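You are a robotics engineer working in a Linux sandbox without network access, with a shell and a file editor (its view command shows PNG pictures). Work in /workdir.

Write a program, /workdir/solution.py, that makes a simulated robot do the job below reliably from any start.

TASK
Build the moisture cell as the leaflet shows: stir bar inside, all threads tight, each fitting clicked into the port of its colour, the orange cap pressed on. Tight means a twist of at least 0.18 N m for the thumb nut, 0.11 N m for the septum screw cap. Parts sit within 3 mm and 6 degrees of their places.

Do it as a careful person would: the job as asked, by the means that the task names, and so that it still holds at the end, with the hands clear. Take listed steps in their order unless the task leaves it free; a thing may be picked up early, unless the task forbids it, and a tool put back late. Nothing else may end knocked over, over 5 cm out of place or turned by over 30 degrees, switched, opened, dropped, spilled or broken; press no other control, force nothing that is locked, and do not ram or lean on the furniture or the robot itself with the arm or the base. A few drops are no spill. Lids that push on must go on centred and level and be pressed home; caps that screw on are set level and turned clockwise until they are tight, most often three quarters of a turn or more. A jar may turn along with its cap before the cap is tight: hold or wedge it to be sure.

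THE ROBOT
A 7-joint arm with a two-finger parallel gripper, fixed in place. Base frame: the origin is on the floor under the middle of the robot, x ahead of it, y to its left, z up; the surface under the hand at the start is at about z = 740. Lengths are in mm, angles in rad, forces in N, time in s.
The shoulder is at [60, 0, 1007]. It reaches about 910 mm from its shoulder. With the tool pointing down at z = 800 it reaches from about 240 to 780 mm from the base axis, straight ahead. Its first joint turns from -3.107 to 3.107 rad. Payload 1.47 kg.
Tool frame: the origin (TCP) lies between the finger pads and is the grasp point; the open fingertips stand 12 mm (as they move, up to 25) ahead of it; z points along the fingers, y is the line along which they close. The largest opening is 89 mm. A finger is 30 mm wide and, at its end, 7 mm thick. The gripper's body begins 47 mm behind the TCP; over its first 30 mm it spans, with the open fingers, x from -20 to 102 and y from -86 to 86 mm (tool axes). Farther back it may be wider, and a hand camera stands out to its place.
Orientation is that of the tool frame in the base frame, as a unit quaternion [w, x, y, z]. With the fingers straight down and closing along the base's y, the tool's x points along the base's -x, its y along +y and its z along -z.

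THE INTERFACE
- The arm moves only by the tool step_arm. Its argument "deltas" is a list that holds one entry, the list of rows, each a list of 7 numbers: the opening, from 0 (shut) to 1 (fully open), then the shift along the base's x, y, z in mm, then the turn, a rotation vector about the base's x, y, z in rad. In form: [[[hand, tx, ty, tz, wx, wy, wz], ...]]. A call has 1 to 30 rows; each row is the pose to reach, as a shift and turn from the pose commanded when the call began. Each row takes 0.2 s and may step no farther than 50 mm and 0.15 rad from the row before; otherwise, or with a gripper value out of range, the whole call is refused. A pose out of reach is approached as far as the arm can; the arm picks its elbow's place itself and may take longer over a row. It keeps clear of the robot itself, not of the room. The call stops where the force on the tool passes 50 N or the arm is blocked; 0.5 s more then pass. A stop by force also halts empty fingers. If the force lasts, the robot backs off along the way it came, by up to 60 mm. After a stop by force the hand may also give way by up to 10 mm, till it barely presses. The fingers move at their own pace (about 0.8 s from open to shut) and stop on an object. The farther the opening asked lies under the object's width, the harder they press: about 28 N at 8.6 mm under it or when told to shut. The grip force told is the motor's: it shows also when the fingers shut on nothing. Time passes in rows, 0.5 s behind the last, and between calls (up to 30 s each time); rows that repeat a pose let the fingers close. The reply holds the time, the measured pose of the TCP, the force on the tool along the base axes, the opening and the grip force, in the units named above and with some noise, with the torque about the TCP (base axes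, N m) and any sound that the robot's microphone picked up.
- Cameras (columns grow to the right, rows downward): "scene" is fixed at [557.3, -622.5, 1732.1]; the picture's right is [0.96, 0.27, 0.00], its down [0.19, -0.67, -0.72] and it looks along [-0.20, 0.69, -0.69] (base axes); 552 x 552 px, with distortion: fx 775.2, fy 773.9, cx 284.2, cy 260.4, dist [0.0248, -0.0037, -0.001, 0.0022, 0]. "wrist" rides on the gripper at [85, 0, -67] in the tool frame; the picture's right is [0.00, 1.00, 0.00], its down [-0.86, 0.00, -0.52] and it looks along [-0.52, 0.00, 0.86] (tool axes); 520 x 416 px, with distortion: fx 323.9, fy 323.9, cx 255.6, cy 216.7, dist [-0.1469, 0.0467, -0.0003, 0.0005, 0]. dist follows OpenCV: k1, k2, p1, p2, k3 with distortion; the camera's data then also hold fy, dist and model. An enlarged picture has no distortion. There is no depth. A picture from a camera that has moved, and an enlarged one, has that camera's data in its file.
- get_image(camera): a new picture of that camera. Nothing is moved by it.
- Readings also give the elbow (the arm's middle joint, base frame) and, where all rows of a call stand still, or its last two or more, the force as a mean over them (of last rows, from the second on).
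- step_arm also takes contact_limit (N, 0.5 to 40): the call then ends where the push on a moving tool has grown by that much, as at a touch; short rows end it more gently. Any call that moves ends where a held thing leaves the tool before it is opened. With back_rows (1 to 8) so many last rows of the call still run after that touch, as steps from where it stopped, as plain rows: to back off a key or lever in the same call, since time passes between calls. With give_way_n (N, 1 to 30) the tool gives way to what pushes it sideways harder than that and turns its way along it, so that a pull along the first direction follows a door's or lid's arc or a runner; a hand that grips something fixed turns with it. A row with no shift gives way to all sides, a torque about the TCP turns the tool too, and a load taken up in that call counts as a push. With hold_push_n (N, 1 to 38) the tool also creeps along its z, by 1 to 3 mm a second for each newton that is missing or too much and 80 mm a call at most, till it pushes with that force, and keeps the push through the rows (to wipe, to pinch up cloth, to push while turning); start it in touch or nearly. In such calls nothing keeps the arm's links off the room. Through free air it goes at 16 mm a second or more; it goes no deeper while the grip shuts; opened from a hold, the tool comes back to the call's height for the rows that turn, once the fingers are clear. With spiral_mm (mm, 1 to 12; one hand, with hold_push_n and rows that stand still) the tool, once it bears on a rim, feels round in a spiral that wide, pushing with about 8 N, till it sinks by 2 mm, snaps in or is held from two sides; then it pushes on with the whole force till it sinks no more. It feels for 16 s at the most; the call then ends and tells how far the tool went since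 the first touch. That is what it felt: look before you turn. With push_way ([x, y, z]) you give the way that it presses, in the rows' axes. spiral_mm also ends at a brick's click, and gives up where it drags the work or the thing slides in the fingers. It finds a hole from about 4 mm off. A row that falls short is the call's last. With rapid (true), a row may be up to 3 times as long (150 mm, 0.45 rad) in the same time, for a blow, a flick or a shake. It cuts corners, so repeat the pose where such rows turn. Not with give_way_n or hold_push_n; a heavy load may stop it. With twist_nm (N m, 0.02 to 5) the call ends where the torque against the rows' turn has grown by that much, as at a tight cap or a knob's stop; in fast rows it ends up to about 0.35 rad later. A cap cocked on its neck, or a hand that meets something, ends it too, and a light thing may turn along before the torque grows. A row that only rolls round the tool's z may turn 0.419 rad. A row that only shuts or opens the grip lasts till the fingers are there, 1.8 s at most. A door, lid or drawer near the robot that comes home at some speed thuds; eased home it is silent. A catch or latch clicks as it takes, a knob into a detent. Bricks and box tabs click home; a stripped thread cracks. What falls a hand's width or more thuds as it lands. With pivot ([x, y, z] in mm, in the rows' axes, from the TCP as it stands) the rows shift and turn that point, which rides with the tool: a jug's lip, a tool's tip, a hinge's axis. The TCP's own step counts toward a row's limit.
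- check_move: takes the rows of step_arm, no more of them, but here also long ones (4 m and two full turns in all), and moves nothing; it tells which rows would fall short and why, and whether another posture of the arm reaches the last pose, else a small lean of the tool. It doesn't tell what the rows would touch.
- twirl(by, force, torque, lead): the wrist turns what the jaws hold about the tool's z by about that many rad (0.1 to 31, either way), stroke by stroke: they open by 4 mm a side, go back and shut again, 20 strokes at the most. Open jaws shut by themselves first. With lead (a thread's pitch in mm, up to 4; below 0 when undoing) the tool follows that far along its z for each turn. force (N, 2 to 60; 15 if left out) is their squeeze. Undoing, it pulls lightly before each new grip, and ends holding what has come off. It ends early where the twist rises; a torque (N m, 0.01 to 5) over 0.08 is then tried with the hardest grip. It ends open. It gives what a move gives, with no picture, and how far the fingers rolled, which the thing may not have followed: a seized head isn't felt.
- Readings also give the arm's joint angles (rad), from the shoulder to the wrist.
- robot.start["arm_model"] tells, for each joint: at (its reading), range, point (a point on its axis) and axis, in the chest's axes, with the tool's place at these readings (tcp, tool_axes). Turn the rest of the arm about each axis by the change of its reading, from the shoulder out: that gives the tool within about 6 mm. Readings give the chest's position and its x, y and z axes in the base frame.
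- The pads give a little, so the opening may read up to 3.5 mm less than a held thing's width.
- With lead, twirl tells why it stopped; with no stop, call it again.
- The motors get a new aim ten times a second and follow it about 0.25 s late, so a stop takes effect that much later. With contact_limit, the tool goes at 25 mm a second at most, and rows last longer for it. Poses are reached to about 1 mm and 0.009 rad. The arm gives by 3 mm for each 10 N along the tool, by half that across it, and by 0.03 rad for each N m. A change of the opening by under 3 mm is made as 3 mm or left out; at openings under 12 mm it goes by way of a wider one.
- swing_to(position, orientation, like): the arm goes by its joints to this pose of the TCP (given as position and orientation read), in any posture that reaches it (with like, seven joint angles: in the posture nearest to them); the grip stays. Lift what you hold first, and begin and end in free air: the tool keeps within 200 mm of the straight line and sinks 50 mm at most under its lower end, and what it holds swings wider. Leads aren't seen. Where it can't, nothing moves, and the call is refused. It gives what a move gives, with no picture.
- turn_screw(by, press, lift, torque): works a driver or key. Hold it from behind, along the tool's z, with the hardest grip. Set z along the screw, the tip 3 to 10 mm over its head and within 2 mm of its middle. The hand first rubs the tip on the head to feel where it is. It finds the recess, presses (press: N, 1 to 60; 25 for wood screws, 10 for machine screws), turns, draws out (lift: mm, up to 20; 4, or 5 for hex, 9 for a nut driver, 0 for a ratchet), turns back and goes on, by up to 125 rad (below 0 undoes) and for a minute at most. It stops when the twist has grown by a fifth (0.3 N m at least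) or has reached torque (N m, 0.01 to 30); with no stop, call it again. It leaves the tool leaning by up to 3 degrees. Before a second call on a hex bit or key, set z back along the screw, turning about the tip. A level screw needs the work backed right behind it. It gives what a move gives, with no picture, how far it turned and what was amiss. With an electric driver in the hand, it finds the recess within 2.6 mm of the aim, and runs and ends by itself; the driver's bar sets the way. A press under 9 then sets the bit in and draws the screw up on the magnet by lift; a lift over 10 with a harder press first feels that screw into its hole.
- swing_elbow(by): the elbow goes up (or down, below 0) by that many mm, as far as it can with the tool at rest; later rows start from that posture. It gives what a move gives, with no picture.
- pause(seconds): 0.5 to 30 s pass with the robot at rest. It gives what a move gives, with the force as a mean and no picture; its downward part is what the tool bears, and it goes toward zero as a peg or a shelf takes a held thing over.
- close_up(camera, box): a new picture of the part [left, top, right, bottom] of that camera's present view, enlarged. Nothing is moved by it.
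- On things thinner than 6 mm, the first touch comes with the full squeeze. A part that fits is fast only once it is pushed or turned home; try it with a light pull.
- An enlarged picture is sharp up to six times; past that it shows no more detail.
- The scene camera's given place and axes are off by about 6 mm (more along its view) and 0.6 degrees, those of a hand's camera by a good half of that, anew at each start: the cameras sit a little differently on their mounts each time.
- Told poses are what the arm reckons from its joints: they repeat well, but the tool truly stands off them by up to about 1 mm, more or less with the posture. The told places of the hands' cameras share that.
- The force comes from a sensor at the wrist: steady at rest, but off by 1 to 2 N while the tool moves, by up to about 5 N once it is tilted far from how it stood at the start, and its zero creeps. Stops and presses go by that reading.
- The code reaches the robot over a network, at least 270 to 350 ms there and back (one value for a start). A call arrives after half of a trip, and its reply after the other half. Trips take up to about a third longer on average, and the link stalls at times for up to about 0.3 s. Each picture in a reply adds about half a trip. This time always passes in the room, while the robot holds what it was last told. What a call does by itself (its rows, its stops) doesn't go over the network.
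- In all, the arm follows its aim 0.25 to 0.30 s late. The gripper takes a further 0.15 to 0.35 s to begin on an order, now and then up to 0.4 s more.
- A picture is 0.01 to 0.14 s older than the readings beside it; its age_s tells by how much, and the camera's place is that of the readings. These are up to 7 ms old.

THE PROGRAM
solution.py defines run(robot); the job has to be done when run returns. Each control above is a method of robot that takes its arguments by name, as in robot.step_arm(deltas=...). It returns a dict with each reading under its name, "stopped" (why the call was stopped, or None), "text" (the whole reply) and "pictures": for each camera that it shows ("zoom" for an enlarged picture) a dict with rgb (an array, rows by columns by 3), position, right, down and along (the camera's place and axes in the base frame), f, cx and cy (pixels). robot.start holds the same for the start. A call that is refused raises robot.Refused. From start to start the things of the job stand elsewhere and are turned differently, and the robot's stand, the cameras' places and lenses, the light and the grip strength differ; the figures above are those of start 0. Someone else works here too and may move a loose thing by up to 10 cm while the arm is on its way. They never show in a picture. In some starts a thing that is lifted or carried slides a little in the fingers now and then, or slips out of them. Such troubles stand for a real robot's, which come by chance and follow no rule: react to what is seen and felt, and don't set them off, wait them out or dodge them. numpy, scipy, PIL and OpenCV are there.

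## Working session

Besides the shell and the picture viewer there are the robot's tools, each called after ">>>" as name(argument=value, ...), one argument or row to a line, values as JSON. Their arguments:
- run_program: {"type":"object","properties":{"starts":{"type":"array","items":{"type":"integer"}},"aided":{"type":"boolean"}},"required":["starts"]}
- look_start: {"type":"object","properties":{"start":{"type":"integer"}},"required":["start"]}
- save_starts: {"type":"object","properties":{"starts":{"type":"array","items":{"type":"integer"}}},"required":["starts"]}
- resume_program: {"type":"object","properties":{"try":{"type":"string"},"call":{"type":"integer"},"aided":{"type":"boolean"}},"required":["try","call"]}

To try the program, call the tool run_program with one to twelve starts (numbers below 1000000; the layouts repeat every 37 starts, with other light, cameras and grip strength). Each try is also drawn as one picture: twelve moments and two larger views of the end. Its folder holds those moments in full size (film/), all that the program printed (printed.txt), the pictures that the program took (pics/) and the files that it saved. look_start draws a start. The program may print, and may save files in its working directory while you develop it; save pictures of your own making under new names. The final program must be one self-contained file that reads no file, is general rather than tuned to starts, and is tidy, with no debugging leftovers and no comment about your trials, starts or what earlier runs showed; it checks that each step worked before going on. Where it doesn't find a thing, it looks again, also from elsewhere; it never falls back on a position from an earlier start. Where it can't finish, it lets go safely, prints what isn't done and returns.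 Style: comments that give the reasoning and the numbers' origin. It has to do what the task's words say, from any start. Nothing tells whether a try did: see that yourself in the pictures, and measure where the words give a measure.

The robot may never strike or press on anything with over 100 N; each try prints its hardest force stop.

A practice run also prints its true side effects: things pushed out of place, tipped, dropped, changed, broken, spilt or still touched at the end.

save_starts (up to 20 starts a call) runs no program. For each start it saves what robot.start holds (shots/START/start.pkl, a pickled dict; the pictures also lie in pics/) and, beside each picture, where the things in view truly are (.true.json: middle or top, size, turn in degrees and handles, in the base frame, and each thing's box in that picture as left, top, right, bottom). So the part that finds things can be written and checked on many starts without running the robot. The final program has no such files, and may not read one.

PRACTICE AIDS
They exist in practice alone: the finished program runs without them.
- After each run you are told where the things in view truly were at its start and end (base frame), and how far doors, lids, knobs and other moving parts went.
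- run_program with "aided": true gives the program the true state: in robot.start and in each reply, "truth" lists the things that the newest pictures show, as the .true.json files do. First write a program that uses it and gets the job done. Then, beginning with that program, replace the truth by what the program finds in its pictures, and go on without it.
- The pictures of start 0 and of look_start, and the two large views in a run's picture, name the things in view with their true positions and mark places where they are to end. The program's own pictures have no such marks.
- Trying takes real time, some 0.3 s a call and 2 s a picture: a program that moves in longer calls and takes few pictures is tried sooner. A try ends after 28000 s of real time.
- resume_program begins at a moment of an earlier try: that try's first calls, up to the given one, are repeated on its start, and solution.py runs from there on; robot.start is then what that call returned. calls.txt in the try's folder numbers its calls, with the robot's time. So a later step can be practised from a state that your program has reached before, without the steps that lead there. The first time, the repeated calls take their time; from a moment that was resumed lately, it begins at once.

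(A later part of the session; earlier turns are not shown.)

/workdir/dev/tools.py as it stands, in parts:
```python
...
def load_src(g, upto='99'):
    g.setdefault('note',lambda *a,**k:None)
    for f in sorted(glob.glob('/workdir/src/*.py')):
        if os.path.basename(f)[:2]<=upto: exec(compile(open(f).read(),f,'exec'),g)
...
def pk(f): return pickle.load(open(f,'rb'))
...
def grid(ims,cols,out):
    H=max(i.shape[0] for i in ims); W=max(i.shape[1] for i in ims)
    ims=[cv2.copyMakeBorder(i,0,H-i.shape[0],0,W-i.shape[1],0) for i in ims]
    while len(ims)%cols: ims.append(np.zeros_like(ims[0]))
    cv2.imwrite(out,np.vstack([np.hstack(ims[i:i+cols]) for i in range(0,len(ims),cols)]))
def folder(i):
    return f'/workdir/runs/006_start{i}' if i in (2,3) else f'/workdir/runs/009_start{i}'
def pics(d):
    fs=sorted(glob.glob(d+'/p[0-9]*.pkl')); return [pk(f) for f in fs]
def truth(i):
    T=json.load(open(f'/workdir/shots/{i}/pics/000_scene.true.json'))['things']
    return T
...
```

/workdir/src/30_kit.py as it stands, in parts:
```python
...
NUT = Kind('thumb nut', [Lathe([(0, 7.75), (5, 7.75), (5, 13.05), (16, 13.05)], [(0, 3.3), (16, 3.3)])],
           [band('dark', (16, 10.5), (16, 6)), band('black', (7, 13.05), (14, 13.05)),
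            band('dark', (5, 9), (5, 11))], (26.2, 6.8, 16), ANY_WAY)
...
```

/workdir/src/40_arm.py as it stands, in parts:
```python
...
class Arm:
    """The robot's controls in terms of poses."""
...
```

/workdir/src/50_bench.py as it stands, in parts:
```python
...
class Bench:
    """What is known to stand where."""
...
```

View /workdir/v/a.png

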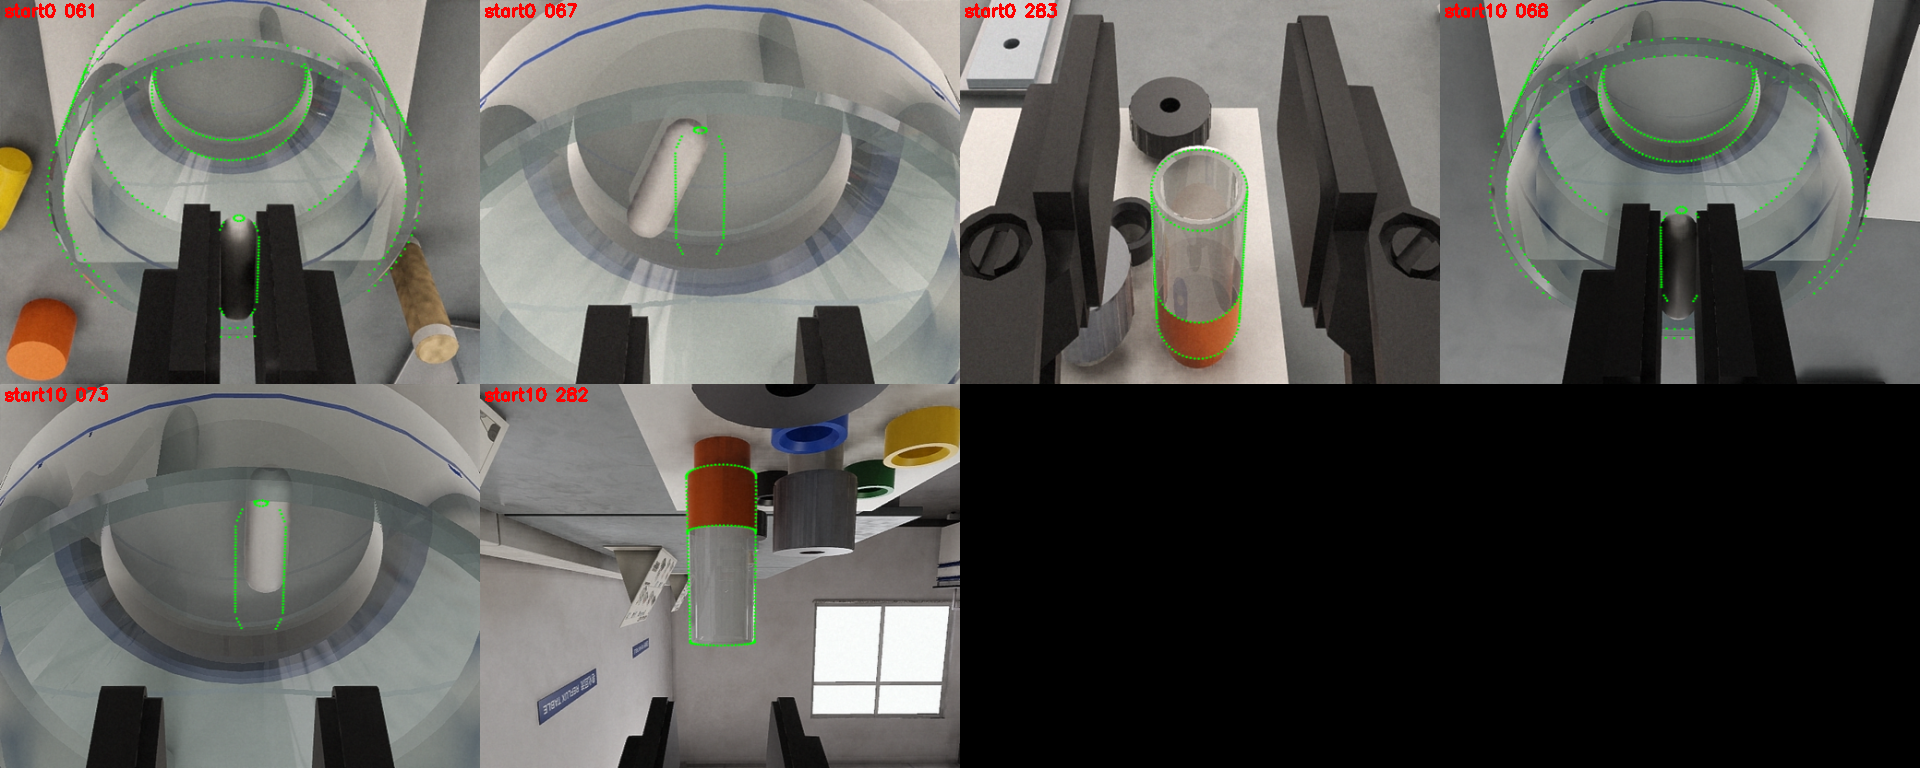

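View /workdir/v/leaf.png

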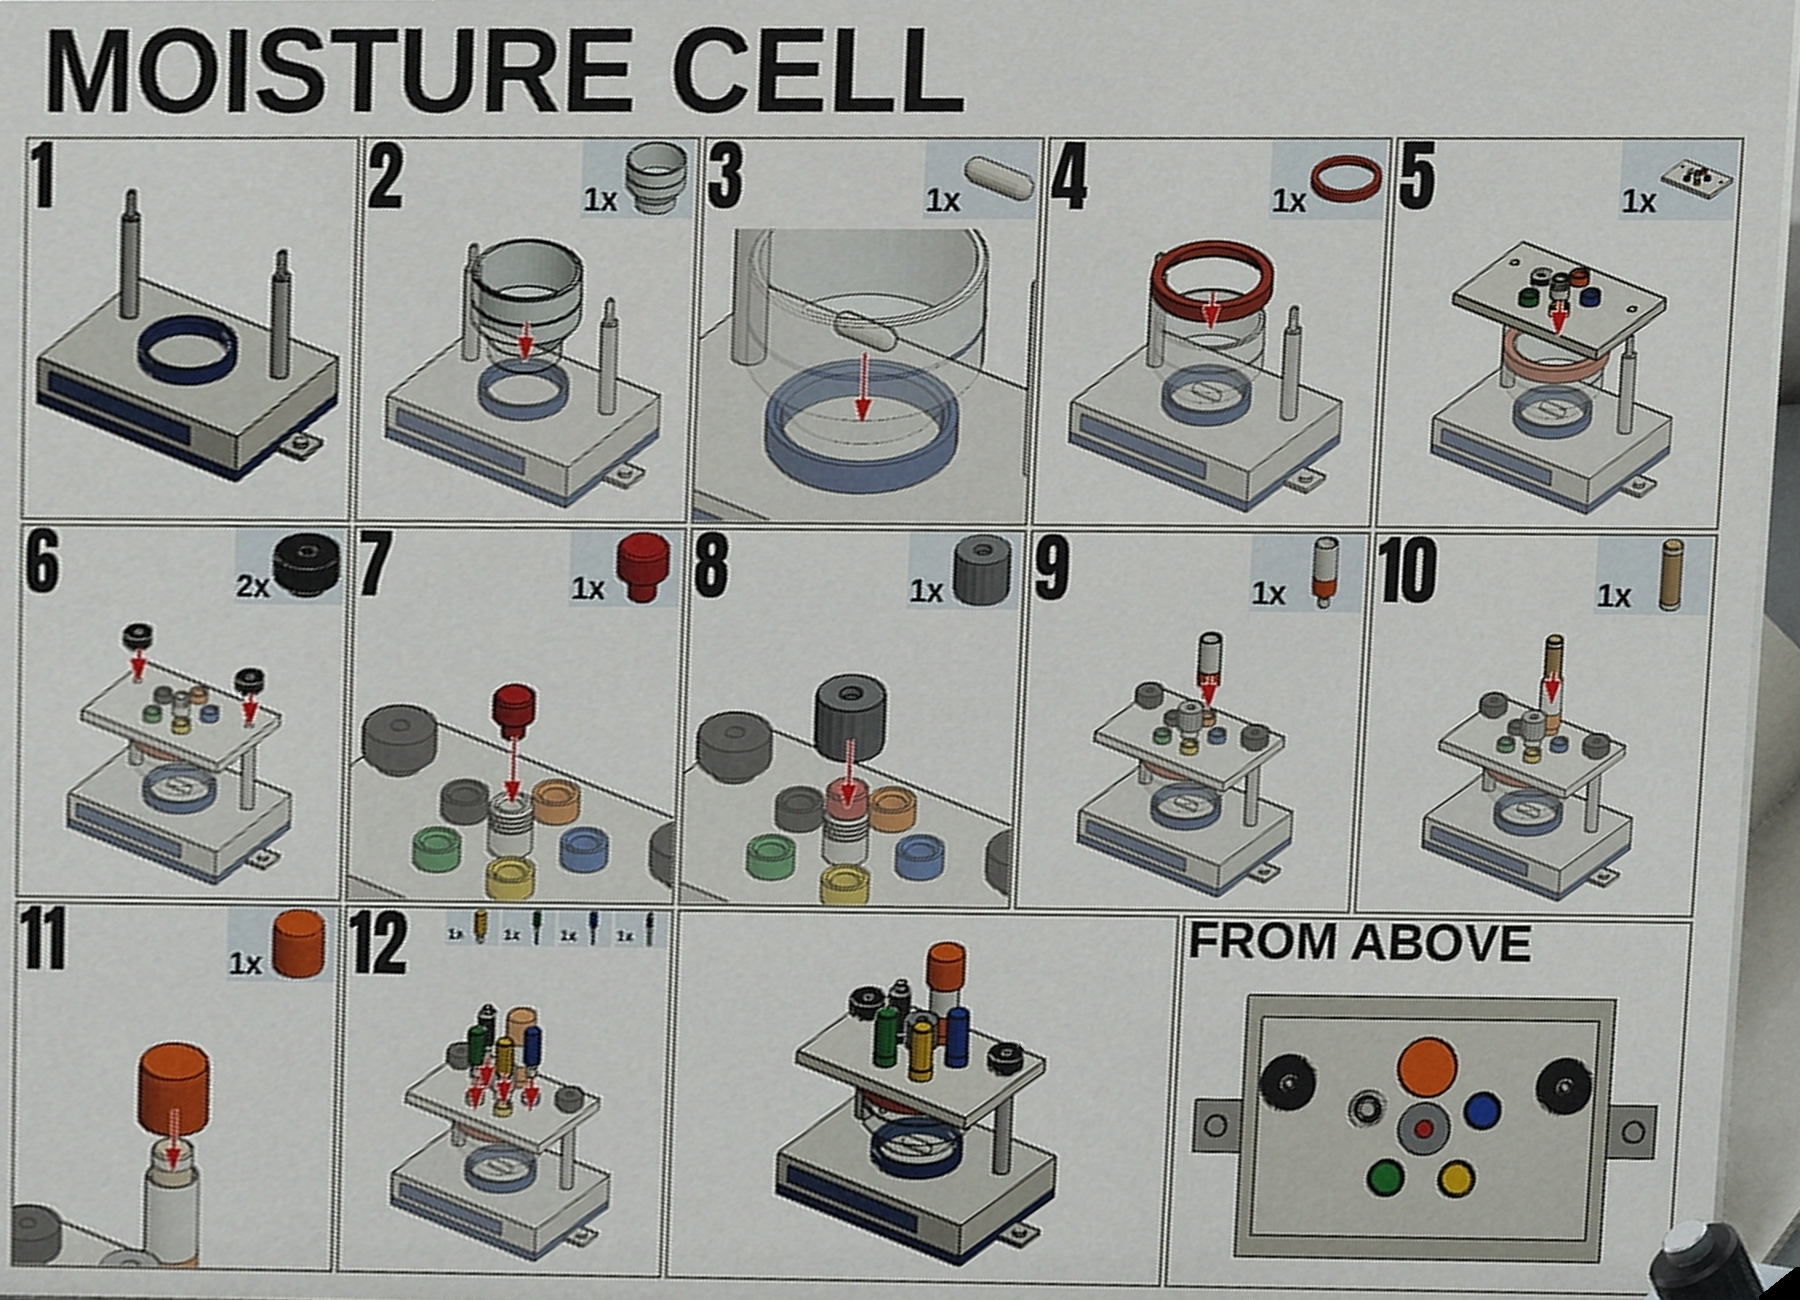

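```bash
cd /workdir/dev; cat > w.py <<'EOF'
# worlds built from the true layouts
from tools import *
load_src(globals())
bases=pk('bases.pkl')
def tworld(i):
    S=pk(f'/workdir/shots/{i}/start.pkl')
    class R: start=S
    arm=Arm(R); b=Bench(arm.linkage.shoulder)
    T=truth(i); nuts=[t for t in b.parts if t.kind is NUT]
    return arm,b,T
if __name__=='__main__':
    for i in (1,14):
        print([(t['name'],t['centre'],t['yaw'],t['tilt']) for t in truth(i)])
    print(type(bases),list(bases.items())[:2] if isinstance(bases,dict) else bases[:2], len(bases))
EOF
python w.py; python - <<'EOF'
import sys; sys.path.insert(0,'/workdir/dev')
import os; os.chdir('/workdir/dev')
from tools import *
P=pics(folder(1)); print(len(P))
grid([cv2.resize(p['rgb'][...,::-1],None,fx=1.6,fy=1.6,interpolation=cv2.INTER_CUBIC) for p in P[1:3]],2,'/workdir/v/a.png')
EOF
```

```text
[('glass cell', [471.0, 603.0, 776.0], 167.0, 0), ('cell stir bar', [455.0, 495.0, 744.0], 11.0, 90), ('seal ring', [320.0, 621.0, 746.0], -80.0, 0), ('cell lid', [280.0, 267.0, 754.0], -109.0, 0), ('septum', [433.0, 328.0, 748.0], -79.0, 0), ('sieve cartridge', [572.0, -91.0, 769.0], 142.0, 0), ('thumb nut', [534.0, 255.0, 748.0], 134.0, 0), ('thumb nut', [225.0, 576.0, 748.0], 164.0, 0), ('septum screw cap', [530.0, 381.0, 750.0], 108.0, 0), ('platinum electrode', [448.0, -32.0, 798.0], -83.0, 0), ('dosing tip', [459.0, -132.0, 795.0], -83.0, 0), ('drain tube', [453.0, -82.0, 795.0], -83.0, 0), ('port stopper', [464.0, 103.0, 749.0], 53.0, 85), ('drying tube', [245.0, -173.0, 750.0], -127.0, 90), ('drying tube cap', [545.0, -24.0, 753.0], 21.0, 0), ('moisture cell leaflet', [727.0, 235.0, 873.0], -99.0, 0)]
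[('glass cell', [58.0, 523.0, 776.0], -67.0, 0), ('cell stir bar', [364.0, 476.0, 744.0], 90.0, 90), ('seal ring', [215.0, 659.0, 746.0], 180.0, 0), ('cell lid', [359.0, 176.0, 754.0], 107.0, 0), ('septum', [89.0, 433.0, 748.0], -131.0, 0), ('sieve cartridge', [444.0, 90.0, 769.0], -70.0, 0), ('thumb nut', [526.0, 362.0, 748.0], 58.0, 0), ('thumb nut', [416.0, 487.0, 748.0], -111.0, 0), ('septum screw cap', [244.0, 318.0, 750.0], -148.0, 0), ('platinum electrode', [674.0, 192.0, 798.0], -27.0, 0), ('dosing tip', [763.0, 146.0, 795.0], -27.0, 0), ('drain tube', [719.0, 169.0, 795.0], -27.0, 0), ('port stopper', [618.0, -27.0, 748.0], 46.0, 90), ('drying tube', [718.0, 32.0, 751.0], -6.0, 90), ('drying tube cap', [716.0, -67.0, 753.0], -58.0, 0), ('septum stand', [200.0, 426.0, 747.0], -45.0, 0)]
<class 'dict'> [(0, (array([364.7 , 379.99, 740.  ]), -0.7859935537685964)), (1, (array([435.39, 213.98, 740.  ]), -1.5599682611811625))] 20
10
```

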